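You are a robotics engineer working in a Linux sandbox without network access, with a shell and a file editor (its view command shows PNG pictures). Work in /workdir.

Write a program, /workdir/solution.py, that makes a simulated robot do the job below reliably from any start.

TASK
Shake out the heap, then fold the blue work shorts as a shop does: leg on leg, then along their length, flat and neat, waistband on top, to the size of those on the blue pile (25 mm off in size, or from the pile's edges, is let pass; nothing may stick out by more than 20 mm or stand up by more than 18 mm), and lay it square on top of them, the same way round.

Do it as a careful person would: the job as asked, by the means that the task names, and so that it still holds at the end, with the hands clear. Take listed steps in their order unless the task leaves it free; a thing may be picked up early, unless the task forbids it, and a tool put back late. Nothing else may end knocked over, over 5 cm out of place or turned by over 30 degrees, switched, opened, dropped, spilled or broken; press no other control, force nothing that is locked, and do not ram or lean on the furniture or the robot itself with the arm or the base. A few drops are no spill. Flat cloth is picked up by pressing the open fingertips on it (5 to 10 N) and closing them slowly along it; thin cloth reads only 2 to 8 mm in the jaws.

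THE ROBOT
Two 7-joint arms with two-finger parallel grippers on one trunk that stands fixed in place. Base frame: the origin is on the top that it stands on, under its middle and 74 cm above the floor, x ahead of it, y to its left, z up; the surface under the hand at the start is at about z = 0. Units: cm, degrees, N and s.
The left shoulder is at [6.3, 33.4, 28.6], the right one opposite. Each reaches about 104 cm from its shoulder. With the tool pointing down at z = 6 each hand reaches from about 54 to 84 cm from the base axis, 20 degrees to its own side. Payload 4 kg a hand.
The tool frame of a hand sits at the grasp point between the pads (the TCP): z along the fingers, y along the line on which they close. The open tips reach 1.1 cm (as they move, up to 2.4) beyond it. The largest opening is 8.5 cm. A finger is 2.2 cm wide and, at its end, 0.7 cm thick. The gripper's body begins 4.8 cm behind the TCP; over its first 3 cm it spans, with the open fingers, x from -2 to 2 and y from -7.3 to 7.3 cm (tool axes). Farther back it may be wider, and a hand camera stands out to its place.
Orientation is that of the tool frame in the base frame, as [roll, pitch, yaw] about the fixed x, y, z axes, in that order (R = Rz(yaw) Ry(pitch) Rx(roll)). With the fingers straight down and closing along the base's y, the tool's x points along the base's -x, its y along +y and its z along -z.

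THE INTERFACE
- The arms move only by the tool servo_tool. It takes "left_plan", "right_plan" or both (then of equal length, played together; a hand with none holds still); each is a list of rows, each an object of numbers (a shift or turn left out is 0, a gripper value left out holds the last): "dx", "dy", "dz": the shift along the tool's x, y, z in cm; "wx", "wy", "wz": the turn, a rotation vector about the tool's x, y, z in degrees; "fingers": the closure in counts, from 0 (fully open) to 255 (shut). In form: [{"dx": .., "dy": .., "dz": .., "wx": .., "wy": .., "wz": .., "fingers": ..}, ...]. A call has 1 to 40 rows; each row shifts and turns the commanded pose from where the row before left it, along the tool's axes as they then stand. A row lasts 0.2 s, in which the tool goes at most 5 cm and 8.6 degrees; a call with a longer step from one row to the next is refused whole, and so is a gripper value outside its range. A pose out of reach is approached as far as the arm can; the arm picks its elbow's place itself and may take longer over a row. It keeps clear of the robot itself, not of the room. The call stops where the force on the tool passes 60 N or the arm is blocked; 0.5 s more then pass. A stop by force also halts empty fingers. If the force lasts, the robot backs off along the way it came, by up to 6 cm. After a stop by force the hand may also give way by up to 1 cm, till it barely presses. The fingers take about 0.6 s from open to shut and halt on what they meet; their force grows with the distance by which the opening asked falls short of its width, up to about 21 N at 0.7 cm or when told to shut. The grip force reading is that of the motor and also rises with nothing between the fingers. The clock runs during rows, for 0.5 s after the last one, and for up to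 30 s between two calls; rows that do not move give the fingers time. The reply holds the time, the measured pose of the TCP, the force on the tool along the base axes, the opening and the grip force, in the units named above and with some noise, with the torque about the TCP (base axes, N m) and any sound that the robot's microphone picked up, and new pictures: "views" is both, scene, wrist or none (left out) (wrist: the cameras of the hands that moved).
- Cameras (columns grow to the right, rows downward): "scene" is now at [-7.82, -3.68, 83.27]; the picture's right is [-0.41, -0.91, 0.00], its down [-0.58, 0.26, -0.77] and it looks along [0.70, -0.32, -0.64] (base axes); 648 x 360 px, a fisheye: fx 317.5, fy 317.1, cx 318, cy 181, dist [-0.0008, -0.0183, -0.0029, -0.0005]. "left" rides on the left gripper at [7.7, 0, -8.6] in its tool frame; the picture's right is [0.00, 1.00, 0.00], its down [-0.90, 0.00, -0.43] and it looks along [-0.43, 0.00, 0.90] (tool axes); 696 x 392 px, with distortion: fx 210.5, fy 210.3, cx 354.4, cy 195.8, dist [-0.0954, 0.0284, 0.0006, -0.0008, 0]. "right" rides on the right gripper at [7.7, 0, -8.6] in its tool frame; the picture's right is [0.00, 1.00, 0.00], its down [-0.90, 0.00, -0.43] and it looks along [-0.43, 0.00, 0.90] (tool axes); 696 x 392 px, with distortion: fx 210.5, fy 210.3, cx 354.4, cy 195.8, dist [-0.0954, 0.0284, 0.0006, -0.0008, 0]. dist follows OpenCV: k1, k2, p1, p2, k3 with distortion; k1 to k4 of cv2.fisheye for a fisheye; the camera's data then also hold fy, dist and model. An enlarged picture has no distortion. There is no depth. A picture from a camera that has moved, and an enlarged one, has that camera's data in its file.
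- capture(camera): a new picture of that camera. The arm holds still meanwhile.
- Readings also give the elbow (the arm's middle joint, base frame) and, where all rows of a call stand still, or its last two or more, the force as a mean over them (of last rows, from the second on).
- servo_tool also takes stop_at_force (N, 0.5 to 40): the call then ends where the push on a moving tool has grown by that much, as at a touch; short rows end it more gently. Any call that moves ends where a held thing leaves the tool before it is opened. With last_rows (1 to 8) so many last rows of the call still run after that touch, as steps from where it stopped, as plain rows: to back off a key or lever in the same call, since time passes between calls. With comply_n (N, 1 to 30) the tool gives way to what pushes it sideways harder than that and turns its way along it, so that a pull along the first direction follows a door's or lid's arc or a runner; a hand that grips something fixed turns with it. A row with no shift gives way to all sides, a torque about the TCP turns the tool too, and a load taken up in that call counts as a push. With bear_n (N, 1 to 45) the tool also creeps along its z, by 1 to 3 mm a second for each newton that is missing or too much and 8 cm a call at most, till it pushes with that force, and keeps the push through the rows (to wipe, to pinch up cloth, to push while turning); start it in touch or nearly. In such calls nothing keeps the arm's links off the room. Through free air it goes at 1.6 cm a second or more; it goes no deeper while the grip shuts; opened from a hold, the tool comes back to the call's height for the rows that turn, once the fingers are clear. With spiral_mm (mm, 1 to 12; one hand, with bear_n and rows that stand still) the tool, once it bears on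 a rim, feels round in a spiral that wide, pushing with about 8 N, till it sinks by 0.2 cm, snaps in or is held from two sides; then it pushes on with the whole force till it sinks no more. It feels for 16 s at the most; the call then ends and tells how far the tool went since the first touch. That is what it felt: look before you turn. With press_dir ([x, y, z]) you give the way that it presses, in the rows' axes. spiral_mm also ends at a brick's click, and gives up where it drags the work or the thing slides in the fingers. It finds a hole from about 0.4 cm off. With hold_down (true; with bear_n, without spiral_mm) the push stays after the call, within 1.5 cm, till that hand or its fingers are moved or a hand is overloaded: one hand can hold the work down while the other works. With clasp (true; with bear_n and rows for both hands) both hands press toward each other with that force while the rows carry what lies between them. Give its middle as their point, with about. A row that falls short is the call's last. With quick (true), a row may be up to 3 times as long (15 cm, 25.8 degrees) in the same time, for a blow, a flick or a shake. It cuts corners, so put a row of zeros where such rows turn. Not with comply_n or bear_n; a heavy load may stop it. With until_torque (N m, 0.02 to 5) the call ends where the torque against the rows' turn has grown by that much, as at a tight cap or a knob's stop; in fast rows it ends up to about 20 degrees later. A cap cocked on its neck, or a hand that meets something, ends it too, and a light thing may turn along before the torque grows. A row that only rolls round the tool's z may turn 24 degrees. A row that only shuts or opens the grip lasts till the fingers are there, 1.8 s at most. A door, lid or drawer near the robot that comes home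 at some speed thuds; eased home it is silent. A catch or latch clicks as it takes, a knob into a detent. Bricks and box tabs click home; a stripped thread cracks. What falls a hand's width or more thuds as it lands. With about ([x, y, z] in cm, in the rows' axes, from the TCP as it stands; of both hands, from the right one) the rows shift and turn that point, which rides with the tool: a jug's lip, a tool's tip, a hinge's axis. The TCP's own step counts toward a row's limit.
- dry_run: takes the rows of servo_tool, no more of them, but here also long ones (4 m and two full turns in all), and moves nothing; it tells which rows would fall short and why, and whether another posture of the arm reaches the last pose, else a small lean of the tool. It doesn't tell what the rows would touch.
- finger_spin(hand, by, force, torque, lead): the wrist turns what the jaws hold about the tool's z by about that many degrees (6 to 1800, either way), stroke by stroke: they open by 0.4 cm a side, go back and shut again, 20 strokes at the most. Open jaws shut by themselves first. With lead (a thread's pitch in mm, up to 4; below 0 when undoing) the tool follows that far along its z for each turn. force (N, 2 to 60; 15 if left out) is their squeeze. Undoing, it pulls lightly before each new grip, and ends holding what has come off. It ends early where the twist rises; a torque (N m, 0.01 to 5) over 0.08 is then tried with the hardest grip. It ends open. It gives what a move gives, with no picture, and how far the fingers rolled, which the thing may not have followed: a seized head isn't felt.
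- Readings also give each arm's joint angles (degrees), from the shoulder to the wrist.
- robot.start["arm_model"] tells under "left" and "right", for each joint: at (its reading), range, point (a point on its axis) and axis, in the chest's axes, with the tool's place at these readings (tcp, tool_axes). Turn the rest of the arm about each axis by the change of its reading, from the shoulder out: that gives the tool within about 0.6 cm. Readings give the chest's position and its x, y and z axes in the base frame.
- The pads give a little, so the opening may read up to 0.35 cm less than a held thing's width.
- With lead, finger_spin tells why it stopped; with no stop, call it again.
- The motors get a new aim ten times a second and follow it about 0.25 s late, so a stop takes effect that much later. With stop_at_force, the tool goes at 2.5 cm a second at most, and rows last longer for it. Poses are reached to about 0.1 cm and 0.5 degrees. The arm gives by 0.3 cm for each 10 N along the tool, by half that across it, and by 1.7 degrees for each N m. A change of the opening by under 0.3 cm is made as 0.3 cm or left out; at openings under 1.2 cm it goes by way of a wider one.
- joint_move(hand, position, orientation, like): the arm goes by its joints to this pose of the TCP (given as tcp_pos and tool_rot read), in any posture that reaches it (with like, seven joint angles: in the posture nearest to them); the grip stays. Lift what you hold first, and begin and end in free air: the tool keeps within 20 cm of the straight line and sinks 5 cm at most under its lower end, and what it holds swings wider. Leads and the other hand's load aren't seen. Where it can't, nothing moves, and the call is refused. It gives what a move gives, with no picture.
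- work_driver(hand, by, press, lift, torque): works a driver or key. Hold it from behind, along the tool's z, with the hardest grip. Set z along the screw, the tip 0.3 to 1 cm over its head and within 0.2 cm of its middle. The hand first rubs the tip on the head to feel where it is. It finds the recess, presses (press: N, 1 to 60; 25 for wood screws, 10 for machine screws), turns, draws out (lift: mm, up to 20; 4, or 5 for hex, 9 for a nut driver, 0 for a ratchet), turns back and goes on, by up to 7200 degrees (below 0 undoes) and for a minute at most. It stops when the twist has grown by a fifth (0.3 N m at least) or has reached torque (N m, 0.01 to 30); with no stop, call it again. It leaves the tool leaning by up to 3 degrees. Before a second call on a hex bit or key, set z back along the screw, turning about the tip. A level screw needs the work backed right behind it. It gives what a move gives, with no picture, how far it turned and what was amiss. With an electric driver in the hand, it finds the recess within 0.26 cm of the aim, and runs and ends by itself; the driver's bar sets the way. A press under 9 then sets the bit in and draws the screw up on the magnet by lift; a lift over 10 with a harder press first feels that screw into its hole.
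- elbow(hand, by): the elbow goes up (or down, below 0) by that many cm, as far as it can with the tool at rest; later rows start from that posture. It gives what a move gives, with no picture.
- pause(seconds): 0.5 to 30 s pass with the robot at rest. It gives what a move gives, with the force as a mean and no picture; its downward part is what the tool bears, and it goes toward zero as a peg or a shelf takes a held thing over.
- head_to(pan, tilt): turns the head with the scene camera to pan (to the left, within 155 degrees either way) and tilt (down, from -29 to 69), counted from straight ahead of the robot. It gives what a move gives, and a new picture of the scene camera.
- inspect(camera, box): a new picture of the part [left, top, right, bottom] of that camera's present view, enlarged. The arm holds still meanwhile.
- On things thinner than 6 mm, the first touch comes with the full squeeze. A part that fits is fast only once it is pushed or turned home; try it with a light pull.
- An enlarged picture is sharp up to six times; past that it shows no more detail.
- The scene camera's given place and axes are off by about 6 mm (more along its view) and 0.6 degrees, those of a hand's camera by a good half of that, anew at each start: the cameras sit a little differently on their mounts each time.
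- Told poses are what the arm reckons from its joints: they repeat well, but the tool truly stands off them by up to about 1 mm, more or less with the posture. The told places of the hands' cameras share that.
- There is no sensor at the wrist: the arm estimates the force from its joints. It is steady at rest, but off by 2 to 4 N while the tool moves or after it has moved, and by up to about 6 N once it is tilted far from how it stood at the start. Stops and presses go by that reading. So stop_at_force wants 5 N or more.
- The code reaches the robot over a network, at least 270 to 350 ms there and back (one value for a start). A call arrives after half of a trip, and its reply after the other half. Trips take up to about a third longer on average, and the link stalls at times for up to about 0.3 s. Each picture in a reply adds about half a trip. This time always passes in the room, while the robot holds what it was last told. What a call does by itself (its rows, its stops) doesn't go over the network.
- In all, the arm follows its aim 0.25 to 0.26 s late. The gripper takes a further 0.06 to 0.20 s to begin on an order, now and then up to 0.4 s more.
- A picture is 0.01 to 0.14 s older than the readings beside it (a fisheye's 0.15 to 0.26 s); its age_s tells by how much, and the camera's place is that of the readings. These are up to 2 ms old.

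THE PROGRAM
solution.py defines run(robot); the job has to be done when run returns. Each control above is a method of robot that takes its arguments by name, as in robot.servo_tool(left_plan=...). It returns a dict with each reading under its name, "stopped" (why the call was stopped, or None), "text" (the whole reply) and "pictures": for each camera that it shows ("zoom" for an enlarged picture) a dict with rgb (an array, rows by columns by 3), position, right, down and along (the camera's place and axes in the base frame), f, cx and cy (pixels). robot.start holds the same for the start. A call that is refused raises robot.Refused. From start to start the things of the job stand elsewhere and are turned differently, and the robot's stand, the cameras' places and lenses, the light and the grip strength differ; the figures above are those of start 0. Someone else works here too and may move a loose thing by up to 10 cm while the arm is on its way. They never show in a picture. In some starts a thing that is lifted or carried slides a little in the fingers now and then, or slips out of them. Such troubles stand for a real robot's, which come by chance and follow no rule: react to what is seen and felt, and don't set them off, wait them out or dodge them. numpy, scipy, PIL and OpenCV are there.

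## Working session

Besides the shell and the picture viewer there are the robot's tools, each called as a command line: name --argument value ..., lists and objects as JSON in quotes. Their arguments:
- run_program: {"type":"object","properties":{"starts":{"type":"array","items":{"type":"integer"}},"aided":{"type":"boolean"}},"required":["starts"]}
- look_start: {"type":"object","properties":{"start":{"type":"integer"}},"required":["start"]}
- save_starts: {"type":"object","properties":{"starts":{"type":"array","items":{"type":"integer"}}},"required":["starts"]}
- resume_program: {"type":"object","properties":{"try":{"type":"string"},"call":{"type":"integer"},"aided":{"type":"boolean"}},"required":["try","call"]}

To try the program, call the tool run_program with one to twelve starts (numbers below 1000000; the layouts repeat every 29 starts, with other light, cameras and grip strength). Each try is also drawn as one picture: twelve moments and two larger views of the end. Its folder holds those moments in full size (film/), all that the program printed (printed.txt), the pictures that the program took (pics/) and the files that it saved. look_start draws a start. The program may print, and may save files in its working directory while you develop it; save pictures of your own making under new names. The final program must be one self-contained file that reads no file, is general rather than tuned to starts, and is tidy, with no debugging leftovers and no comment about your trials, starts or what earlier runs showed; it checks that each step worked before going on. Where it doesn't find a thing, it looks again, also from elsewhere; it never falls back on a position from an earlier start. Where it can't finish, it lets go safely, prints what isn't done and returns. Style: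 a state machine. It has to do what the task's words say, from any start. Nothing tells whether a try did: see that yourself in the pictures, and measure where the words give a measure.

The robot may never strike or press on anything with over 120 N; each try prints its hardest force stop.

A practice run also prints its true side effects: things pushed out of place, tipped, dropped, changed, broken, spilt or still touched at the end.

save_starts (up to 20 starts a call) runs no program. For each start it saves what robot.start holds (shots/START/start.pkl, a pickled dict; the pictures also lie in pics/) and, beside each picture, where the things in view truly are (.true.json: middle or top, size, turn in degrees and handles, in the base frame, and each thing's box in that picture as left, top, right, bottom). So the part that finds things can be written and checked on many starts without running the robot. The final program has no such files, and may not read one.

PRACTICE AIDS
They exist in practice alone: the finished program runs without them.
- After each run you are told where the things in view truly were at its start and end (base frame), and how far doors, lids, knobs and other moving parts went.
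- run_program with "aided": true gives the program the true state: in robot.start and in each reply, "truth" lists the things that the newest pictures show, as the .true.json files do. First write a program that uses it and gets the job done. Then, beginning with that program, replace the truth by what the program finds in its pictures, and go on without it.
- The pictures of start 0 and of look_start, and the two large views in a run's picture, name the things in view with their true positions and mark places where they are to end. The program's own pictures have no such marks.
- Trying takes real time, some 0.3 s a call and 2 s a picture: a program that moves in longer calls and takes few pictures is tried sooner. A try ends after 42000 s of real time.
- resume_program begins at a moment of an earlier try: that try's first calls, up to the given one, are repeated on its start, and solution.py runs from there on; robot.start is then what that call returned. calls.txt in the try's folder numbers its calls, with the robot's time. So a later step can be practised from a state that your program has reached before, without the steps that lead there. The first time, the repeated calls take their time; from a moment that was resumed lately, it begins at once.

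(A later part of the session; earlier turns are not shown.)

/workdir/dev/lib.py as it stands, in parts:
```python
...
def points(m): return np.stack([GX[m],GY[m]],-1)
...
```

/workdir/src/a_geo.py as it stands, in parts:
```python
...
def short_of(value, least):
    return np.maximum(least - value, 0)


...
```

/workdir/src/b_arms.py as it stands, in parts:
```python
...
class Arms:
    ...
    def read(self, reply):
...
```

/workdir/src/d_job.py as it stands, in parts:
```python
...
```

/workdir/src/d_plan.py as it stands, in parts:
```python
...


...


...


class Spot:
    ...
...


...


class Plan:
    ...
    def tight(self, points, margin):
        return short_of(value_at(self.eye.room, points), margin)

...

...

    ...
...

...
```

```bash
def farthest(mask, way, near=None, within=4):
    """The point of a mask that lies farthest in a direction."""
    points = GRID[mask]
    if near is not None:
        points = points[dist(points, near) < within]
    reach = points @ unit(way)
    return points[reach > reach.max() - 0.3].mean(0)


def tail_grip(mask, way):
    """A small pinch at the corner of the cloth that points a given way."""
    apex = farthest(mask, way)
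    for _ in range(2):
        inward = unit(GRID[mask & (dist(GRID, apex) < 6)].mean(0) - apex)
        apex = farthest(mask, -inward, apex)
    return Grip(apex + 2.4 * inward, bearing(inward), 6.0)


def waist_corners(mask, angle):
    """The corners by hand of a waistband from which the cloth runs on along an angle, or None."""
    for _ in range(2):
        points = local(GRID[mask], (0, 0), angle)
        rim = points[points[:, 0] < points[:, 0].min() + 9]
        ends = {hand: placed(rim[(SIDE[hand] * rim[:, 1] - rim[:, 0]).argmax()], (0, 0), angle)
                for hand in HANDS}
        angle = bearing(ends["left"] - ends["right"]) - 90
    width = dist(ends["left"], ends["right"])
    log('waist width %.1f angle %.0f' % (width, angle))  #DEV
    if not WAIST - 7 < width < WAIST + 2.5:
        return None
    edge = profile(local(GRID[mask], ends["right"], angle), np.arange(1, width - 1, 0.5))
    log('  edge', np.percentile(edge, [0, 10, 50, 90, 100]).round(1))  #DEV
    return ends if np.percentile(abs(edge), 90) < 3.2 else None


def leg_gap(mask, view, origin, angle):
    """Rows (distance from the waist, right edge, left edge) of the gap between the legs."""
    us, vs = np.arange(20, 52, RES), np.arange(-16, 16.1, RES)
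    lattice = placed(np.stack(np.meshgrid(us, vs, indexing="ij"), -1), origin, angle)
    bare = value_at((~view.cloth).astype("f4"), lattice) > 0.5
    rows, middle = [], None
    for u, line in zip(us, bare):
        free = vs[line & (abs(vs - (middle or 0)) < (5 if middle is None else 1.5))]
        if len(free) < 2:
            rows, middle = [], None
            continue
        middle = np.median(free)
        right, left = vs[~line & (vs < middle)].max(initial=-16), vs[~line & (vs > middle)].min(initial=16)
        if len(rows) > 40 and max(rows[-3][1] - right, left - rows[-3][2]) > 1.5:
            break
        rows.append((u, right, left))
        middle = (right + left) / 2
    return np.reshape(rows, (-1, 3))
'''
open('src/c_eye.py','w').write(s)

s=open('src/a_geo.py').read()
a=s.index('def find_pile('); b=s.index('def shadow(')
s=s[:a]+'''def find_pile(picture, parts, hidden):
    """The (misfit, centre, angle) of the pile, from the pieces of cloth seen at its top's level."""
    def foot(points):
        return cast(picture, lifted(points, PILE_TOP / 2), PILE_TOP)

    fits = [(1.0, np.zeros(2), 0.0)]
    for part in parts:
        part = binary_fill_holes(part)
        middle = GRID[part].mean(0)
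        guesses = [np.r_[middle - placed((-2.5, -1), (0, 0), a), a] for a in range(0, 360, 10)]
        fits.append(fit_outline(FOLDED, part, hidden, guesses, foot))
    return min(fits, key=lambda fit: fit[0])


'''+s[b:]
s=s.replace('''PILE_TOP = 3.2
''','''PILE_TOP = 3.2
WAIST, LENGTH = 37.4, 45.7          # of the shorts when they lie open
''')
open('src/a_geo.py','w').write(s)

s=open('src/b_arms.py').read()
s=s.replace('''    def rows(self''','''    def fingers(self, hand):
        """The open fingers as rods."""
        tcp, (_, across, along) = self.tcp(hand), self.axes(hand).T
        return [(tcp + side * 5 * across + 1.5 * along, tcp + side * 6 * across - 6 * along, 2)
                for side in (1, -1)] + [(tcp - 6 * along - 5 * across, tcp - 6 * along + 5 * across, 2.5)]

    def rows(self''')
open('src/b_arms.py','w').write(s)
EOF
cat > src/d_plan.py <<'EOF'


# ---------------------------------------------------------------- where to work

SPOTS = np.stack(np.meshgrid(np.arange(14, 86.0, 1.5), np.arange(-63, 66.0, 1.5)), -1).reshape(-1, 2)


@functools.lru_cache(maxsize=None)
def lean_table(z):
    """The lean that the tips need at a height, by distance from the shoulder and way of leaning."""
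    amounts = np.arange(-60, 81.0, 4)
    tips = shoulder("left") * [1, 1, 0] + lifted(np.arange(130.0)[:, None] * [1, 0], z)
    leans = heading(np.arange(0, 91, 5)).T[:, None] * amounts[:, None]
    return np.minimum((30 * strain("left", tips[:, None, None], leans) + abs(amounts)).min(-1), 150)


def effort(hand, points, z=1, yaw=None):
    """The cost of having a hand at points; given a yaw, it may lean only along that."""
    d = points - shoulder(hand)[:2]
    off = 0 if yaw is None else abs(wrap(yaw - np.degrees(np.arctan2(d[:, 1], d[:, 0])), 180))
    lean = lean_table(z)[np.minimum(np.hypot(*d.T), 129).astype(int), np.round(off / 5).astype(int)]
    ease = (lean / 16) ** 2 if yaw is not None else (lean / (26 + 0.4 * z)) ** 4
    return ease + 2 * short_of(points[:, 0], 21) + short_of(64, abs(points[:, 1]))


def efforts(places, z=1, yaw=None):
    """The cost of having both hands at places by hand, with the arms clear of each other."""
    clear = []
    for hand in HANDS:
        root = shoulder(OTHER[hand])[:2]
        arm, tip = places[OTHER[hand]] - root, places[hand] - root
        clear.append(SIDE[hand] * (arm[:, 0] * tip[:, 1] - arm[:, 1] * tip[:, 0]) / (np.hypot(*arm.T) + 1e-9))
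    return sum(effort(hand, places[hand], z, yaw) for hand in HANDS) + 1.5 * short_of(np.maximum(*clear), 18)


def abreast(at, u, span):
    return {hand: at(u, SIDE[hand] * span / 2) for hand in HANDS}


def endwise(at, v, waist_hand):
    """The hands' places on the shorts' middle line, one at the waist and one at the hems."""
    return {waist_hand: at(2.2, v), OTHER[waist_hand]: at(LENGTH - 3.2, v)}


class Spot:
    """A frame on the table in which the shorts are to lie."""

    def __init__(self, origin, angle, cost=0.0):
        self.origin, self.angle, self.cost = origin, float(angle), cost
        self.way = heading(angle)

    def at(self, u, v):
        return placed((u, v), self.origin, self.angle)


def best_spots(cost, angles):
    """For each angle the spot with the least cost(at, angle); at(u, v) is that point of each choice."""
    spots = []
    for angle in angles:
        costs = cost(lambda u, v: SPOTS + placed((u, v), (0, 0), angle), angle)
        spots.append(Spot(SPOTS[costs.argmin()], angle, costs.min()))
    return spots


def turning(a, b):
    turn = abs(wrap(a - b))
    return 0.01 * turn + 0.1 * short_of(60, turn) + short_of(100, turn)


class Plan:
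    """Where each step is done: on bare wood, in sight and in easy reach."""

    def __init__(self, eye):
        self.eye = eye
        self.tail = {hand: min(best_spots(functools.partial(self.tail_cost, hand),
                                          SIDE[hand] * np.arange(0, 131, 10)), key=lambda spot: spot.cost)
                     for hand in HANDS}
        angles = np.arange(-110, 111, 5)
        pairs = best_spots(self.pair_cost, angles)
        choices = []
        for hand in HANDS:
            halves = best_spots(functools.partial(self.halved_cost, hand), angles)
            for wide in best_spots(functools.partial(self.open_cost, hand), angles):
                def total(spot):
                    return spot.cost + turning(spot.angle, wide.angle)
                pair, halved = min(pairs, key=total), min(halves, key=total)
                choices.append((wide.cost + total(pair) + total(halved), hand, pair, wide, halved))
        _, self.waist_hand, self.pair, self.open, self.halved = min(choices, key=lambda choice: choice[0])
        log('plan', self.waist_hand, *[(s.origin.round().tolist(), s.angle, round(float(s.cost), 1)) for s in (*self.tail.values(), self.pair, self.open, self.halved)])  #DEV

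    def tight(self, points, margin):
        return short_of(value_at(self.eye.room, points), margin)

    def overhang(self, points, margin):
        return short_of(value_at(self.eye.on_wood, points), margin)

    def near_pile(self, points, margin):
        return short_of(value_at(self.eye.off_pile, points), margin)

    def tail_cost(self, holder, at, angle):
        """The shorts hang over the origin and are trailed along the first axis."""
        eye = np.asarray(self.eye.wide["position"])[:2]
        start, tail, end = at(0, 0), at(8, 0), at(50, 0)
        behind = sum(self.near_pile(eye + k * (start - eye), 5) for k in (1.2, 1.4, 1.6))
        return (3 * self.tight(tail, 10) + self.tight(start, 8) + self.tight(at(18, 0), 7) + 0.3 * behind
                + self.overhang(at(30, 0), 10) + 0.5 * self.overhang(end, 0) + 0.2 * self.near_pile(at(32, 0), 6)
                + effort(holder, start, 79) + efforts({holder: end, OTHER[holder]: tail}, 13)
                + effort(OTHER[holder], tail, 1, angle) + 2 * short_of(tail[:, 0], 30) + short_of(start[:, 0], 30)
                + 0.02 * abs(angle - 70 * SIDE[holder]))

    def pair_cost(self, at, angle):
        """The hands end abreast of the origin; what hangs from them lands behind it."""
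        lands = sum(2 * self.tight(at(-23, side * 19), 4) + self.tight(at(-28, side * 13), 5)
                    + 0.5 * self.tight(at(-17, side * 21), 1) + 0.3 * self.overhang(at(0, side * 26), -4)
                    for side in (1, -1))
        return (lands + self.overhang(at(0, 0), 5) + efforts(abreast(at, 0, 52), 13)
                + efforts(abreast(at, -PAIR_PATH[0][0], 52), 47) + efforts(abreast(at, -22, 33), 1, angle))

    def open_cost(self, waist_hand, at, angle):
        """The origin is the middle of the waistband; the legs lie along the first axis."""
        lands = sum(1.5 * self.tight(at(0, side * 19), 3) + 2 * self.tight(at(LENGTH - 1, side * 6), 3)
                    + self.tight(at(28, side * 3), 4)
                    + sum(0.3 * self.overhang(at(u, side * 27), -3) + 0.1 * self.near_pile(at(u, side * 27), -2)
                          for u in (25, 43)) for side in (1, -1))
        return (lands + 0.5 * efforts(abreast(at, 2, 31), 1, angle) + efforts(abreast(at, 48, 31), 46)
                + efforts(endwise(at, 0, waist_hand), 1, angle))

    def halved_cost(self, waist_hand, at, angle):
        """The origin is the waist end of the middle fold; the side seams lie to the left."""
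        lands = (sum(2 * self.tight(at(u, v), 3) for u, v in ((0, 0), (0, 19), (13, 23), (26, -2), (26, 27)))
                 + self.tight(at(LENGTH, 0), 2) + 1.5 * self.tight(at(LENGTH, 28), 2)
                 + 0.3 * self.near_pile(at(38, 34), 0))
        return (lands + 0.7 * efforts(endwise(at, 0, waist_hand), 1, angle)
                + efforts(endwise(at, 32, waist_hand), 30)
                + efforts({"left": at(26.5, 24), "right": at(26.5, 1)}, 1, angle + 90)
                + turning(angle, self.eye.pile[1] - 90))
EOF
cat > src/d_job.py <<'EOF'


# ---------------------------------------------------------------- the job

# Ways of laying hanging cloth: the hands' distance before the end, and their height.
PAIR_PATH = [(39, 46), (26, 39), (15, 29), (0, 13)]
OPEN_PATH = [(50, 46), (37, 40), (25, 31), (6, 7)]
HALVED_PATH = [(33, 28), (20, 22.5), (9, 13.5), (4.5, 5.5)]
FOLD_PATH = [(35, 27), (28, 22.5), (21, 17.5), (13, 12.5), (4, 5)]

# The shorts, leg on leg: first axis from the waist to the hems, second axis from
# the middle fold to the side seams.
HALVED = np.array([(0, 0), (0, 18.5), (4, 18.5), (26, 26.3), (45.5, 29), (45.5, 3), (26, 0)])
CROSS_FOLD = 26.6       # from the waist
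FOLDED_WIDTH = 30.4


class Job:
    """The states of the job. Each does one step, checks it and names the next."""

    def __init__(self, robot):
        self.arms = Arms(robot)
        self.eye = Eye(robot, self.arms)
        self.random = np.random.default_rng(0)
        self.tries = {}

    def count(self, step, most):
        """Counts a try at a step, and gives up on it after the most."""
        self.tries[step] = self.tries.get(step, 0) + 1
        if self.tries[step] > most:
            self.tries[step] = 0
            raise Setback("%s didn't work in %d tries" % (step, most))

    def look_round(self):
        arms, eye = self.arms, self.eye
        arms.home()
        eye.aim(0, 52)
        eye.calibrate()
        arms.withdraw(fingers=0)
        eye.survey()
        if not eye.fit_pile(eye.view(PILE_TOP)):
            raise Setback("the pile isn't in sight")
        eye.look_at_pile()
        self.plan = Plan(eye)
        return self.take_heap

    def take_heap(self):
        """Pinches the shorts, however they lie, near one of their ends."""
        arms, eye = self.arms, self.eye
        view = eye.view(1.5)
        mask = eye.shorts(view)
        inner = depth(mask)
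        places = GRID[(inner > min(2.2, 0.7 * inner.max())) & (eye.on_wood > 3)]
        if not len(places):
            raise Setback("the shorts lie at the table's edge")
        costs = {hand: effort(hand, places) - dist(places, GRID[mask].mean(0))
                 + 4 * heading(self.random.uniform(0, 360)) @ (places - places.mean(0)).T / 15 for hand in HANDS}
        hand = min(HANDS, key=lambda hand: costs[hand].min() + 0.02 * dist(places.mean(0), shoulder(hand)[:2]))
        place = places[costs[hand].argmin()]
        grips = {hand: Grip(place, bearing(place - shoulder(hand)[:2]), 8.0)}
        show('heap', view, mask, [], grips)  #DEV
        arms.pinch(grips, over=0.3)
        arms.check_hold([hand])
        self.holder, self.by_corner = hand, False
        return self.take_tail

    def take_tail(self):
        """Shakes the shorts out from one hand, trails them and pinches their lowest corner."""
        arms, eye, holder = self.arms, self.eye, self.holder
        picker, spot = OTHER[holder], self.plan.tail[holder]
        self.count("finding two far corners", 6)

        def above(u, z):
            return {holder: aloft(holder, spot.at(u, 0), z, bearing(spot.origin - shoulder(holder)[:2]))}

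        arms.move(arms.lift(22), {**arms.lift(40, [holder]), picker: arms.rest_pose(picker)}, above(0, 79), step=8)
        arms.shake([holder], 10)
        arms.check_hold([holder])
        length = eye.hanging_length(holder)
        note('hang L %.1f' % length); tell()  #DEV
        low = np.clip(length - 26, 9, 20)
        arms.move(above(0, length + 2), above(12, length - 4), above(length - low + 7, low), step=7)
        arms.check_hold([holder])
        view = eye.around([spot.at(4, 0), spot.at(20, 0)], 22)
        mask = eye.shorts(view)
        grips = choose_yaws({picker: tail_grip(mask, -spot.way)})
        show('tail', view, mask, [], grips)  #DEV
        if value_at(eye.room, grips[picker].place) < 1.5:
            return self.take_tail
        arms.pinch(grips)
        if not arms.holds(picker):
            return self.take_tail
        if self.by_corner and arms.span() > 45:
            self.tries.clear()
            return self.lay_pair
        arms.move(arms.lift(12, [picker]))
        arms.let_go([holder])
        self.holder, self.by_corner = picker, True
        return self.take_tail

    def lay_pair(self):
        """Spreads the shorts by two far corners. These are both hems once the waistband lands last."""
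        arms, eye, spot = self.arms, self.eye, self.plan.pair
        self.count("finding the waistband", 5)
        hold = Hold(arms, min(arms.span(), 52), yaw=-90)
        hold.carry(abreast(spot.at, -PAIR_PATH[0][0] + 6, 52), 56)
        arms.shake()
        hold.lay(spot.origin, spot.way, PAIR_PATH)
        view = eye.around([spot.at(-25, 12), spot.at(-25, -12)], 22)
        mask = eye.shorts(view)
        self.waist = waist_corners(mask, spot.angle)
        if self.waist is not None:
            show('pair', view, mask, list(self.waist.values()))  #DEV
            arms.let_go()
            return self.lay_open
        grip = tail_grip(mask, -spot.way)
        hand = min(HANDS, key=lambda hand: dist(grip.place, arms.xy(hand)))
        show('apex', view, mask, [], {hand: grip})  #DEV
        if value_at(eye.room, grip.place) > 1.5:
            arms.let_go([hand])
            arms.pinch(choose_yaws({hand: grip}))
        return self.lay_pair

    def lay_open(self):
        """Shakes the shorts out by the corners of the waistband and lays them open."""
        arms, eye, spot = self.arms, self.eye, self.plan.open
        self.count("laying the shorts open", 4)
        width = dist(*self.waist.values())
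        angle = bearing(self.waist["left"] - self.waist["right"]) - 90
        grips = {}
        for hand, corner in self.waist.items():
            inward = -SIDE[hand] * heading(angle + 90)
            if VAR['wgrip'] == 'diag':
                yaw = angle - 35 * SIDE[hand]
                grips[hand] = Grip(corner + 2.5 * heading(yaw), yaw, 5.0, 1.7 * inward)
            else:
                grips[hand] = Grip(corner + 2.2 * inward + 1.9 * heading(angle), angle, 4.4, 1.8 * inward)
        arms.pinch(choose_yaws(grips, abreast(spot.at, 2, 31)))
        arms.check_hold()
        hold = Hold(arms, arms.span() + np.clip(WAIST - width - 0.6, 0, 1.5))
        hold.carry(abreast(spot.at, OPEN_PATH[0][0] - 16, 31), 56)
        arms.shake()
        side_look(self, 'whang')  #DEV
        hold.lay(spot.at(1, 0), -spot.way, OPEN_PATH + [(0, VAR['wend'])])
        hold.release({hand: VAR['wsweep'] * SIDE[hand] * heading(spot.angle + 90) for hand in HANDS}, 4.0)
        arms.withdraw()
        return self.check_open

    def check_open(self):
        eye, spot = self.eye, self.plan.open
        view = eye.around([spot.at(u, v) for u in (8, 38) for v in (-14, 14)], 16)
        mask = eye.shorts(view)
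        self.waist = waist_corners(mask, spot.angle)
        show('open', view, mask, list((self.waist or {}).values()))  #DEV
        if self.waist is None:
            raise Setback("the waistband doesn't lie straight")
        middle = (self.waist["left"] + self.waist["right"]) / 2
        angle = bearing(self.waist["left"] - self.waist["right"]) - 90
        gap = leg_gap(mask, view, middle, angle)
        edge = np.median(profile(local(GRID[mask], middle, angle), np.arange(-3, 3.1, 0.5)))
        log('gap', edge, gap[::12].round(1).tolist(), gap[-1:].round(1).tolist())  #DEV
        if (dist(*self.waist.values()) < WAIST - 3 or len(gap) < 40 or gap[0, 0] > 34
                or not LENGTH - 5 < gap[-1, 0] - edge < LENGTH + 3 or np.ptp(gap[-12, 1:]) > 13):
            return self.lay_open
        self.lying = Spot(placed((edge, 0), middle, angle), angle)
        self.gap = gap - [edge, 0, 0]
        return self.lay_halved

    def lay_halved(self):
        """Hangs the shorts by their middle line, so that leg meets leg, and lays them flat."""
        arms, spot, lying, gap = self.arms, self.plan.halved, self.lying, self.gap
        waist_hand = self.plan.waist_hand
        hem_hand = OTHER[waist_hand]
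        widths, middles = gap[:, 2] - gap[:, 1], gap[:, 1:].mean(1)
        hem = len(gap) - 13
        grips = {waist_hand: Grip(lying.at(2.0, 0), lying.angle, VAR['nopen']),
                 hem_hand: Grip(lying.at(gap[hem, 0], middles[hem]), lying.angle, min(widths[hem] + 3.4, 8.5))}
        choose_yaws(grips, endwise(spot.at, 0, waist_hand))
        if widths[hem] > 5:
            first = abs(widths[:hem] - 6.3).argmin()
            stroke = Grip(lying.at(gap[first, 0], middles[first]), grips[hem_hand].yaw, 8.5,
                          rest=max(2.5, 8.7 - widths[first]))
            arms.pinch({hem_hand: stroke}, force=6)
            arms.move({hem_hand: raised(arms.poses[hem_hand], 1.5)}, arms.lift(8, [hem_hand]),
                      fingers=closure(stroke.rest + 0.7))
            grips[hem_hand].opening = 6.0
        arms.pinch(grips)
        arms.check_hold()
        hold = Hold(arms, arms.span() + np.clip(LENGTH - gap[-1, 0] - 0.4, 0, 2) + VAR['hstretch'])
        hold.carry(endwise(spot.at, HALVED_PATH[0][0] - 10, waist_hand), 38)
        arms.shake(stroke=7)
        side_look(self, 'hhang')  #DEV
        way = heading(spot.angle - 90)
        hold.lay(spot.at(LENGTH / 2 - 0.5, 2), way, HALVED_PATH + [(0, VAR['hend'])])
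        hold.release(dict.fromkeys(HANDS, VAR['hsweep'] * way), 3.5)
        arms.withdraw()
        return self.check_halved

    def check_halved(self):
        eye, spot = self.eye, self.plan.halved
        view = eye.around(placed(HALVED, spot.origin, spot.angle), 9)
        mask = eye.shorts(view)
        misfit, origin, angle = fit_outline(HALVED, mask, view.hidden | eye.pile_mask,
                                            [np.r_[spot.origin, spot.angle]])
        log('halved', round(misfit, 3), origin.round(1), round(angle, 1), 'area', area(mask))  #DEV
        show('halved', view, mask, [], None, placed(HALVED, origin, angle))  #DEV
        if misfit > VAR['hfit']:
            raise Setback("leg doesn't lie on leg")
        points = local(GRID[mask], origin, angle)
        waist = np.median(profile(points, np.arange(3, 16, 0.5)))
        fold = np.median(profile(points[:, ::-1], np.arange(3, 26, 0.5)))
        self.lying = Spot(placed((waist, fold), origin, angle), angle)
        self.points = points - (waist, fold)
        eye.look_at_pile()
        return self.lay_on_pile

    def lay_on_pile(self):
        """Lifts the shorts by their cross fold and lays them on the pile, waistband on top."""
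        arms, lying, points = self.arms, self.lying, self.points
        line = points[abs(points[:, 0] - CROSS_FOLD) < 1.2, 1]
        ends = {"left": np.percentile(line, 99.5), "right": np.percentile(line, 0.5)}
        hem = points[points[:, 1] + 0.3 * points[:, 0] > np.percentile(points[:, 1] + 0.3 * points[:, 0], 99.8)].mean(0)
        skew = np.clip((FOLDED_WIDTH - hem[1]) / (2 * max(hem[0] - CROSS_FOLD, 8)), -0.03, 0.07)
        marks = {hand: np.array([CROSS_FOLD + skew * (v - 13), v - 2.2 * SIDE[hand]]) for hand, v in ends.items()}
        log('fold', ends, hem, skew)  #DEV
        centre, angle = self.eye.pile
        goal = Spot(placed((-FOLDED_WIDTH / 2, 13.7), centre, angle), angle - 90)
        places = {hand: goal.at(u - VAR['fback'], v) for hand, (u, v) in marks.items()}
        grips = {hand: Grip(lying.at(*mark), lying.angle + 90 - np.degrees(skew), VAR['fopen'])
                 for hand, mark in marks.items()}
        arms.pinch(choose_yaws(grips, places), over=0.4, force=9)
        arms.check_hold()
        hold = Hold(arms, arms.span() + np.clip(26.6 - ends["left"] + ends["right"], 0.3, 1.5))
        way = heading(bearing(places["left"] - places["right"]) - 90)
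        hold.carry({hand: place - FOLD_PATH[0][0] * way for hand, place in places.items()}, 37)
        arms.shake(stroke=6)
        side_look(self, 'fhang')  #DEV
        hold.lay((places["left"] + places["right"]) / 2, way, FOLD_PATH + [(0, VAR['fend'])], PILE_TOP)
        hold.release(dict.fromkeys(HANDS, VAR['fsweep'] * way), 3.5)
        self.goal = goal
        arms.withdraw(); final_look(self, 'placed')  #DEV
        return self.pat_flat

    def pat_flat(self):
        """Presses the folds and the waistband flat with the fingertips."""
        arms, goal = self.arms, self.goal
        rounds = [{"left": (CROSS_FOLD - 1.5, 23), "right": (CROSS_FOLD - 1.5, 4)},
                  {"left": (CROSS_FOLD - 1.5, 14)},
                  {"left": (12, 25), "right": (13, 3.5)},
                  {"left": (2.5, 15)}, {"right": (2.5, 3)}]
        for marks in rounds:
            grips = choose_yaws({hand: Grip(goal.at(*mark), goal.angle, 3.5) for hand, mark in marks.items()})
            low = {hand: level(hand, grip.place, PILE_TOP + 0.7, grip.yaw) for hand, grip in grips.items()}
            aside = {hand: aloft(hand, goal.at(marks[OTHER[hand]][0], marks[OTHER[hand]][1] + 22 * SIDE[hand]), 14, goal.angle)
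                     for hand in HANDS if hand not in marks}
            start = arms.lift(10)
            above = {**aside, **{hand: raised(pose, 6) for hand, pose in low.items()}}
            arms.move(start, *arms.swing(start, above), low, low, low, above, step=7, fingers=closure(3.5))
        arms.withdraw()
        final_look(self, 'final')  #DEV
        return None

    def recover(self):
        """Goes on from a hand that still holds the shorts, or else from the heap."""
        arms = self.arms
        holders = [hand for hand in HANDS if arms.holds(hand)]
        if not holders:
            arms.let_go()
            arms.withdraw()
            return self.take_heap
        self.holder, self.by_corner = holders[0], False
        arms.let_go([OTHER[self.holder]])
        return self.take_tail


def run(robot):
    job = Job(robot)
    begin(job)  #DEV
    state, setbacks = job.look_round, 0
    while state is not None:
        try:
            log('==', state.__name__)  #DEV
            state = state()
        except Setback as setback:
            log('SETBACK', setback); note('setback')  #DEV
            setbacks += 1
            state = job.recover
        if setbacks > 3 or job.arms.reply['time'] > VAR['limit'] and state in (job.take_tail, job.lay_pair, job.lay_open, job.recover): return  #DEV
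EOF
python3 - <<'EOF'
s=open('/workdir/src/z_dev.py').read()
s=s.replace('''    for q, yaw in (grips or {}).values():
        for s in (1, -1):
            m = q + s * 2.5 * heading(yaw + 90);''','''    for g in (grips or {}).values():
        q, yaw = g.place, g.yaw
        for s in (1, -1):
            m = q + s * g.opening / 2 * heading(yaw + 90);''')
a=s.index('def final_look'); b=s.index('VAR = {}')
s=s[:a]+'''def final_look(job, tag):
    c, a = job.eye.pile; v = job.eye.around([c], 27, z=4.2)
    show(tag, v, None, poly=placed([(-15.85, -13.9), (15.85, -13.9), (15.85, 13.9), (-15.85, 13.9)], c, a), z=4.2)
    t = _D['truth']
    if t:
        log('FINAL', tag, 'own', local(np.array(t['own_corners'] + [t['neck']])[:, :2], c, a).round(1).tolist(), 'z', [q[2] for q in t['own_corners']], 'top', t['top_z'], 'quad', local(np.array(t['corners'])[:, :2], c, a).round(1).tolist())
'''+s[b:]
s=s.replace("H = 280 if tag != 'final' else 200","H = 280 if tag not in ('final', 'placed', 'pile') else 190")
s=s.replace("job.random = np.random.default_rng(st)","job.random = np.random.default_rng(st)")
open('/workdir/src/z_dev.py','w').write(s)
EOF
cat > src/variants.py <<'EOF'
BASE = dict(limit=230, wgrip='diag', wend=2.0, wsweep=3.0, nopen=4.5, hstretch=0.0, hend=2.0, hsweep=3.0, hfit=0.2, fopen=5.0, fback=1.8, fend=2.5, fsweep=0.0)
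VARIANTS = {'*': BASE}
EOF
echo 'cd /workdir; cat src/a_geo.py src/b_arms.py src/c_eye.py src/d_plan.py src/d_job.py src/z_dev.py src/variants.py > solution.py; python3 -m py_compile solution.py' > dev/build.sh; sh dev/build.sh
cat > dev/plan.py <<'EOF'
import sys,pickle,time; sys.path.insert(0,'/workdir/dev'); import lay
exec(open('/workdir/solution.py').read())
def log(*a): print(st,*a)
class E: pass
def mkeye(st):
    e=E(); T=lay.TB.get(st,np.array([(-20,-40),(lay.PL[st][0]+19,-40),(lay.PL[st][0]+19,40),(-20,40.)])); e.wide={'position':np.array([-8,0,83.])}
    limbs=[]
    for h in HANDS:
        s=SIDE[h]; top=shoulder(h); el=np.array([18,42*s,68.]); w=np.array([40,56*s,59.]); t=np.array([40,56*s,28.])
        limbs+=[(top*[1,1,0],top,6),(top,el,7),(el,w,6),(w,t,5.5)]
    hid=shadow(e.wide,limbs,0)|((GRID[...,0]<12)&(abs(GRID[...,1])<40)); tb=filled(T); e.on_wood=depth(tb); e.in_sight=depth(tb&~hid)
    e.pile=lay.PL[st][:2],lay.PL[st][2]; sh=placed(FOLDED,*e.pile); e.pile_mask=grown(filled(sh)|filled(cast(e.wide,lifted(sh,3.2),0)),1.5); e.off_pile=-depth(e.pile_mask); e.room=np.minimum(e.in_sight,e.off_pile); lay.TB[st]=T
    return e
if __name__=='__main__':
  ims=[]
  for st in map(int,sys.argv[1:]):
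    e=mkeye(st); t=time.time(); p=Plan(e); im=cv2.resize(lay.base(st),None,fx=1.5,fy=1.5)
    def P(pts,s,col,closed=True): cv2.polylines(im,[(lay.px(placed(pts,s.origin,s.angle))*1.5).astype('i4')],closed,col,1,cv2.LINE_AA)
    for h in HANDS: P([(8,3),(0,0),(8,-3),(0,0),(50,0)],p.tail[h],(90,90,90),False)
    P([(0,26),(-23,19),(-23,-19),(0,-26)],p.pair,(0,0,255),False); P([(-39,26),(-39,-26)],p.pair,(120,120,255),False)
    P([(0,19),(26,27),(45,29),(45,4),(26,0),(45,-4),(45,-29),(26,-27),(0,-19)],p.open,(255,0,200)); P(HALVED,p.halved,(0,110,0))
    ims.append(im)
  print(time.time()-t)
  while len(ims)%4: ims.append(ims[0]*0)
  cv2.imwrite('/workdir/dev/m.png',np.vstack([np.hstack(ims[i:i+4]) for i in range(0,len(ims),4)]))
EOF
python3 dev/plan.py 1 2 3 4 6 13 15 24 0 9 12 20 22 19 25 7
```

```text
1 plan left ([30.0, -20.0], 90.0, 2.1) ([41.0, -6.0], -50.0, 5.8) ([14.0, -60.0], -110.0, nan) ([22.0, -36.0], -110.0, nan) ([14.0, -8.0], -110.0, nan)
2 plan left ([30.0, -10.0], 80.0, 1.4) ([38.0, -2.0], -40.0, 1.8) ([14.0, -60.0], -110.0, nan) ([22.0, -36.0], -110.0, nan) ([14.0, -8.0], -110.0, nan)
3 plan left ([30.0, -10.0], 80.0, 1.4) ([38.0, -2.0], -50.0, 1.6) ([14.0, -60.0], -110.0, nan) ([22.0, -36.0], -110.0, nan) ([14.0, -8.0], -110.0, nan)
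4 plan left ([30.0, -20.0], 90.0, 1.9) ([42.0, -8.0], -40.0, 1.9) ([14.0, -60.0], -110.0, nan) ([22.0, -36.0], -110.0, nan) ([14.0, -8.0], -110.0, nan)
6 plan left ([30.0, -10.0], 90.0, 1.6) ([42.0, -8.0], -40.0, 1.8) ([14.0, -60.0], -110.0, nan) ([22.0, -36.0], -110.0, nan) ([14.0, -8.0], -110.0, nan)
13 plan left ([30.0, -24.0], 40.0, 2.7) ([40.0, -4.0], -50.0, 3.9) ([14.0, -60.0], -110.0, nan) ([22.0, -36.0], -110.0, nan) ([14.0, -8.0], -110.0, nan)
15 plan left ([30.0, -10.0], 80.0, 1.4) ([38.0, -2.0], -40.0, 1.8) ([14.0, -60.0], -110.0, nan) ([22.0, -36.0], -110.0, nan) ([14.0, -8.0], -110.0, nan)
24 plan left ([30.0, -10.0], 90.0, 1.6) ([41.0, -6.0], -40.0, 1.8) ([14.0, -60.0], -110.0, nan) ([22.0, -36.0], -110.0, nan) ([14.0, -8.0], -110.0, nan)
0 plan left ([30.0, -20.0], 70.0, 1.5) ([32.0, 3.0], -70.0, 1.2) ([14.0, -60.0], -110.0, nan) ([22.0, -36.0], -110.0, nan) ([14.0, -8.0], -110.0, nan)
9 plan left ([32.0, -6.0], 90.0, 1.6) ([36.0, 0.0], -70.0, 1.2) ([14.0, -60.0], -110.0, nan) ([22.0, -36.0], -110.0, nan) ([14.0, -8.0], -110.0, nan)
12 plan left ([30.0, -20.0], 90.0, 2.0) ([32.0, 9.0], -90.0, 1.6) ([14.0, -60.0], -110.0, nan) ([22.0, -36.0], -110.0, nan) ([14.0, -8.0], -110.0, nan)
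20 plan left ([30.0, -34.0], 90.0, 7.6) ([32.0, 8.0], -90.0, 1.6) ([14.0, -60.0], -110.0, nan) ([22.0, -36.0], -110.0, nan) ([14.0, -8.0], -110.0, nan)
22 plan left ([30.0, -20.0], 70.0, 1.8) ([34.0, 2.0], -70.0, 1.2) ([14.0, -60.0], -110.0, nan) ([22.0, -36.0], -110.0, nan) ([14.0, -8.0], -110.0, nan)
19 plan left ([30.0, -10.0], 70.0, 1.2) ([30.0, 24.0], -90.0, 3.0) ([14.0, -60.0], -110.0, nan) ([22.0, -36.0], -110.0, nan) ([14.0, -8.0], -110.0, nan)
25 plan left ([30.0, -10.0], 70.0, 1.2) ([30.0, 20.0], -90.0, 1.9) ([14.0, -60.0], -110.0, nan) ([22.0, -36.0], -110.0, nan) ([14.0, -8.0], -110.0, nan)
7 plan left ([30.0, -10.0], 80.0, 1.7) ([42.0, -8.0], -40.0, 1.8) ([14.0, -60.0], -110.0, nan) ([22.0, -36.0], -110.0, nan) ([14.0, -8.0], -110.0, nan)
2.906414747238159<string>:339: RuntimeWarning: invalid value encountered in divide
```

View /workdir/dev/m.png

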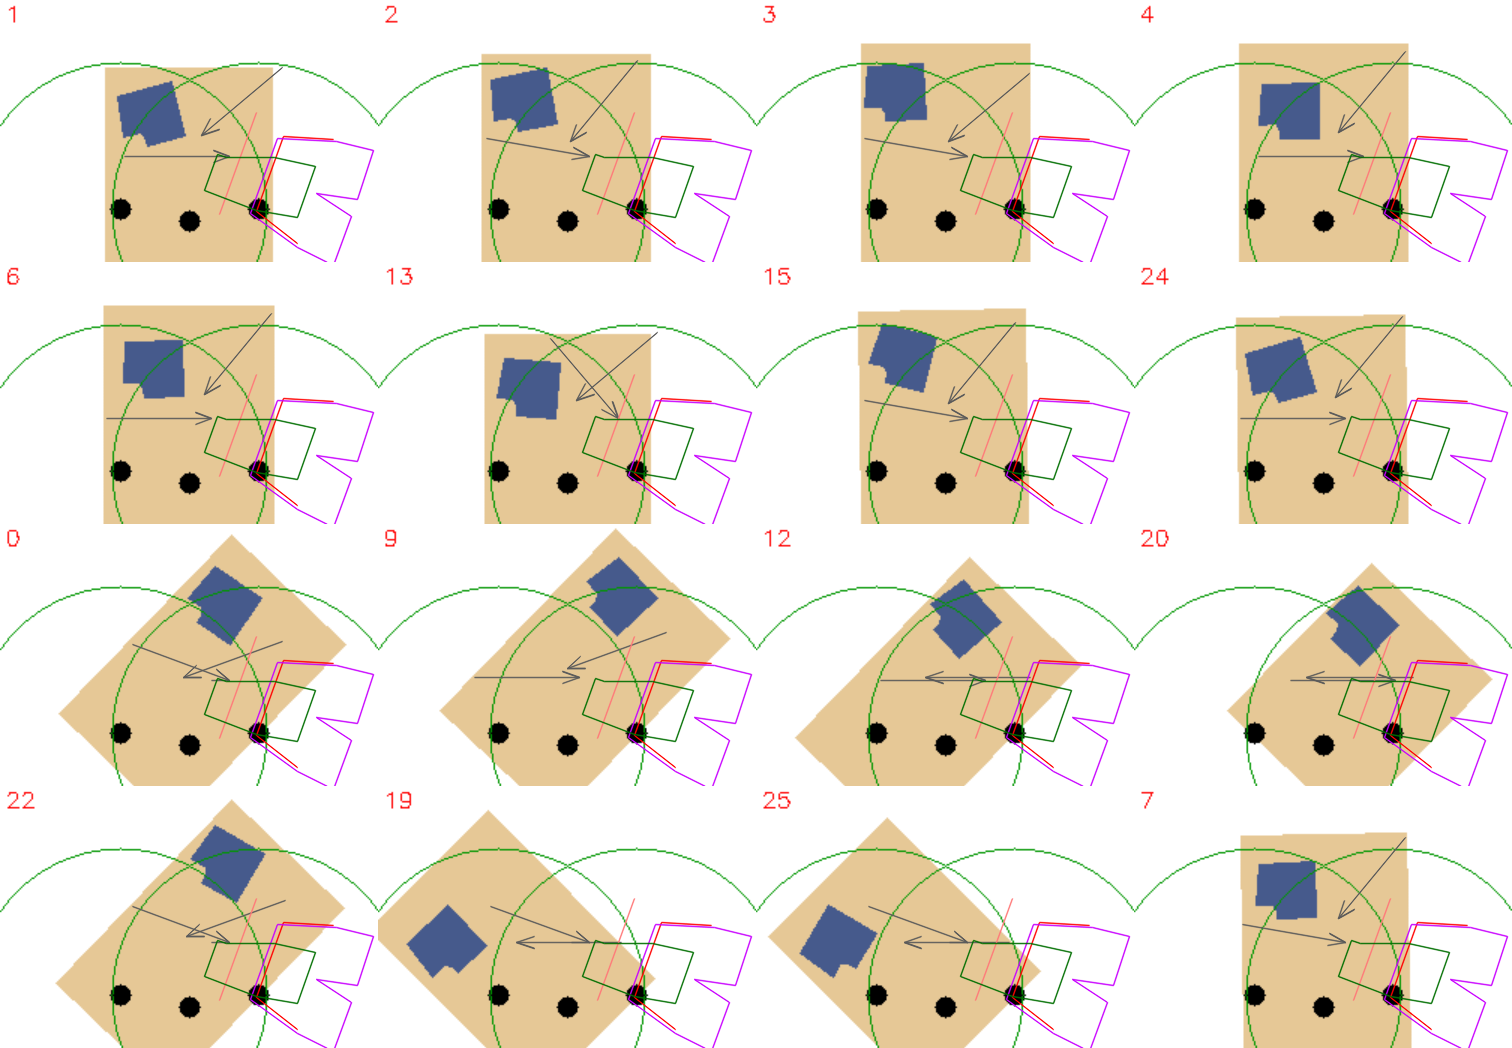

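```bash
cd /workdir && sed -i 's/np.arange(130.0)\[:, None\]/np.arange(0.5, 130)[:, None]/' src/d_plan.py && sh dev/build.sh && python3 dev/plan.py 1 2 3 4 6 13 15 24 0 9 12 20 22 19 25 7 | sed -E 's/^([0-9]+ plan [a-z]+) \([^)]*\) \([^)]*\)/\1/'
```

```text
1 plan left ([60.0, 16.0], 0.0, 2.3) ([26.0, 8.0], -25.0, 1.8) ([18.0, -18.0], -25.0, 5.5)
2 plan left ([65.0, 18.0], 0.0, 0.0) ([26.0, 0.0], -5.0, 1.5) ([20.0, -14.0], -25.0, 0.4)
3 plan left ([65.0, 12.0], -10.0, 0.0) ([24.0, 10.0], -20.0, 1.3) ([20.0, -12.0], -20.0, 0.4)
4 plan left ([62.0, 14.0], -5.0, 0.3) ([26.0, -4.0], -5.0, 1.9) ([23.0, -15.0], -30.0, 2.5)
6 plan left ([64.0, 14.0], -5.0, 0.0) ([26.0, -3.0], -5.0, 1.7) ([24.0, -15.0], -30.0, 0.6)
13 plan left ([66.0, -10.0], 20.0, 3.6) ([20.0, -4.0], 0.0, 2.3) ([16.0, -14.0], -30.0, 5.3)
15 plan left ([65.0, 12.0], -10.0, 0.0) ([24.0, 9.0], -20.0, 1.3) ([20.0, -14.0], -25.0, 0.2)
24 plan left ([68.0, -6.0], 35.0, 0.1) ([30.0, 10.0], -25.0, 1.4) ([23.0, -15.0], -30.0, 1.3)
0 plan left ([70.0, -18.0], -15.0, 0.0) ([35.0, 14.0], -75.0, 3.2) ([18.0, 21.0], -50.0, 4.7)
9 plan left ([70.0, -18.0], -15.0, 0.0) ([35.0, 10.0], -75.0, 3.3) ([20.0, 9.0], -50.0, 0.3)
12 plan left ([68.0, -15.0], -25.0, 1.2) ([36.0, 9.0], -80.0, 3.8) ([26.0, -8.0], -25.0, 10.8)
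20 plan left ([64.0, -24.0], -5.0, 0.0) ([36.0, 2.0], -90.0, 5.0) ([22.0, -12.0], -30.0, 12.8)
22 plan left ([70.0, -18.0], -15.0, 0.0) ([36.0, 12.0], -75.0, 3.2) ([20.0, 26.0], -60.0, 3.0)
19 plan right ([68.0, 22.0], -20.0, 0.0) ([24.0, 12.0], 20.0, 7.4) ([41.0, -6.0], 45.0, 2.3)
25 plan right ([68.0, 14.0], -25.0, 0.0) ([24.0, 9.0], 15.0, 5.1) ([42.0, -12.0], 45.0, 0.1)
7 plan left ([64.0, 14.0], -5.0, 0.0) ([26.0, -3.0], -5.0, 1.6) ([23.0, -15.0], -30.0, 0.4)
1.3430626392364502
```

View /workdir/dev/m.png

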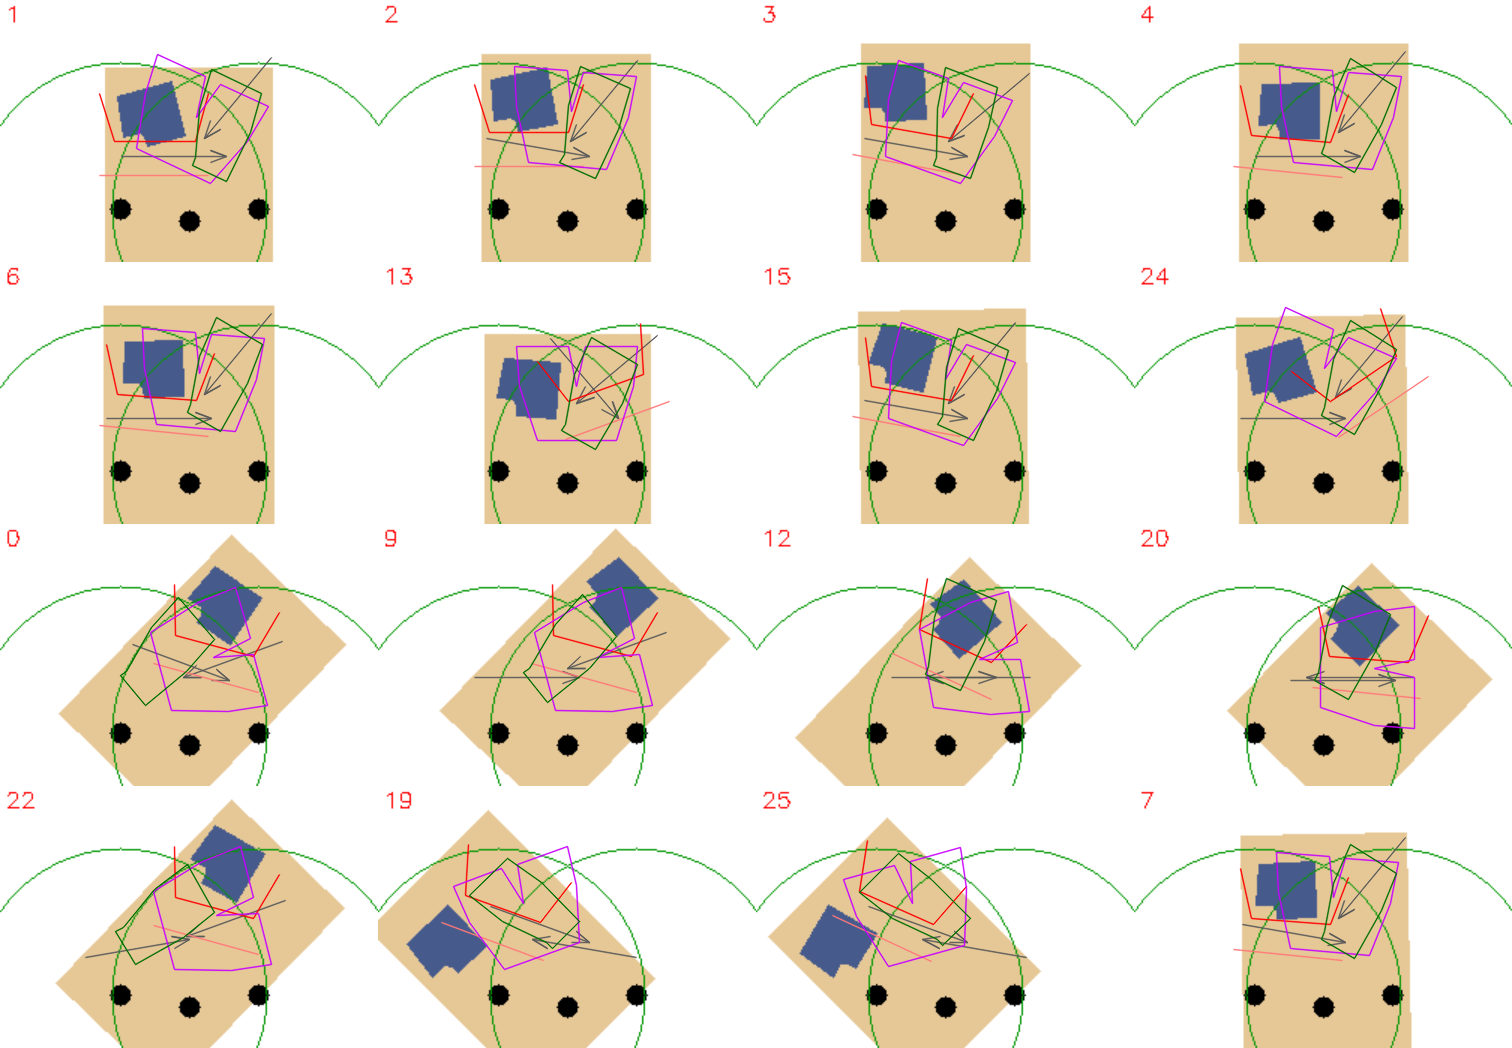

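```bash
cd /workdir && python3 - <<'EOF'
s=open('src/d_plan.py').read()
a=s.index('    def pair_cost')
s=s[:a]+'''    def pair_cost(self, at, angle):
        """The hands end abreast of the origin; what hangs from them lands behind it."""
        lands = (sum(2 * self.tight(at(-23, v), 4) + 0.5 * self.tight(at(-17, 1.1 * v), 1) for v in (-19, 19))
                 + sum(self.tight(at(-22, v), 3) + self.tight(at(-28, v), 5) for v in (-13, 0, 13))
                 + sum(0.3 * self.overhang(at(0, v), -4) for v in (-26, 26)) + self.overhang(at(0, 0), 5))
        return (lands + efforts(abreast(at, 0, 52), 13) + efforts(abreast(at, -PAIR_PATH[0][0], 52), 47)
                + efforts(abreast(at, -22, 33), 1, angle))

    def open_cost(self, waist_hand, at, angle):
        """The origin is the middle of the waistband; the legs lie along the first axis."""
        lands = (sum(self.tight(at(1, v), 3) for v in (-19, -10, 0, 10, 19))
                 + sum(2 * self.tight(at(LENGTH - 1, v), 3) + self.tight(at(28, v / 2), 4) for v in (-7, 7))
                 + sum(0.3 * self.overhang(at(u, v), -3) + 0.15 * self.near_pile(at(u, v), -2)
                       for u in (25, 43) for v in (-27, -16, 16, 27)))
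        return (lands + 0.5 * efforts(abreast(at, 2, 31), 1, angle) + efforts(abreast(at, 48, 31), 46)
                + efforts(endwise(at, 0, waist_hand), 1, angle))

    def halved_cost(self, waist_hand, at, angle):
        """The origin is the waist end of the middle fold; the side seams lie to the left."""
        lands = (sum(2 * self.tight(at(u, v), 2.5) for u, v in ((0, 0), (0, 19), (13, 0), (13, 22), (26, 0), (26, 26)))
                 + sum(self.tight(at(u, v), 1.5) for u, v in ((36, 28), (LENGTH, 28), (LENGTH, 14), (LENGTH, 2)))
                 + 0.2 * self.near_pile(at(38, 34), 0))
        return (lands + 0.7 * efforts(endwise(at, 0, waist_hand), 1, angle)
                + efforts(endwise(at, 32, waist_hand), 30)
                + efforts({"left": at(26.5, 24), "right": at(26.5, 1)}, 1, angle + 90)
                + turning(angle, self.eye.pile[1] - 90))
'''
s=s.replace('''    lean = lean_table(z)[np.minimum(np.hypot(*d.T), 129).astype(int), np.round(off / 5).astype(int)]
''','''    span = np.hypot(*d.T)
    lean = lean_table(z)[np.minimum(span, 129).astype(int), np.round(off / 5).astype(int)]
''').replace('''    return ease + 2 * short_of(points[:, 0], 21) + short_of(64, abs(points[:, 1]))''','''    return ease + 0.5 * short_of(span, 27) + 2 * short_of(points[:, 0], 21) + short_of(64, abs(points[:, 1]))''')
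open('src/d_plan.py','w').write(s)
EOF
sh dev/build.sh && python3 dev/plan.py 1 2 3 4 6 13 15 24 0 9 12 20 22 19 25 7 | sed -E 's/^([0-9]+ plan [a-z]+) \([^)]*\) \([^)]*\)/\1/'
```

```text
1 plan left ([68.0, -6.0], 35.0, 2.7) ([26.0, 8.0], -25.0, 3.7) ([18.0, -15.0], -30.0, 2.0)
2 plan left ([68.0, -8.0], 25.0, 0.0) ([28.0, -2.0], -5.0, 3.0) ([20.0, -14.0], -25.0, 0.4)
3 plan left ([74.0, -18.0], -5.0, 0.0) ([29.0, 8.0], -40.0, 2.1) ([20.0, -10.0], -40.0, 0.5)
4 plan left ([68.0, -6.0], 40.0, 0.2) ([29.0, -3.0], -10.0, 3.9) ([23.0, -15.0], -30.0, 0.4)
6 plan left ([68.0, -6.0], 40.0, 0.2) ([32.0, -4.0], -10.0, 3.6) ([23.0, -15.0], -30.0, 0.4)
13 plan left ([66.0, -10.0], 20.0, 3.6) ([23.0, -3.0], -10.0, 5.2) ([18.0, -14.0], -25.0, 3.3)
15 plan left ([65.0, -10.0], 10.0, 0.0) ([26.0, 9.0], -25.0, 2.7) ([20.0, -14.0], -25.0, 0.2)
24 plan left ([68.0, -6.0], 35.0, 0.1) ([28.0, 9.0], -25.0, 3.0) ([23.0, -15.0], -30.0, 0.6)
0 plan left ([64.0, -34.0], -5.0, 0.0) ([35.0, 12.0], -75.0, 5.0) ([23.0, -3.0], -85.0, 8.4)
9 plan right ([68.0, -20.0], 35.0, 0.1) ([34.0, -22.0], 60.0, 1.3) ([28.0, -22.0], 15.0, 5.3)
12 plan left ([64.0, -10.0], 10.0, 1.7) ([35.0, 6.0], -75.0, 6.4) ([20.0, -6.0], -80.0, 12.3)
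20 plan left ([60.0, -24.0], 0.0, 3.1) ([35.0, -2.0], -80.0, 9.8) ([23.0, -14.0], -30.0, 24.6)
22 plan left ([65.0, -36.0], -10.0, 0.1) ([35.0, 10.0], -75.0, 3.9) ([20.0, 26.0], -60.0, 6.0)
19 plan right ([68.0, 22.0], -20.0, 0.0) ([24.0, 12.0], 20.0, 10.1) ([42.0, -9.0], 45.0, 0.0)
25 plan right ([71.0, 20.0], -15.0, 0.6) ([30.0, 0.0], 45.0, 6.6) ([42.0, -15.0], 45.0, 0.1)
7 plan left ([68.0, -6.0], 40.0, 0.2) ([29.0, -3.0], -5.0, 3.4) ([23.0, -15.0], -30.0, 0.4)
2.04836368560791
```

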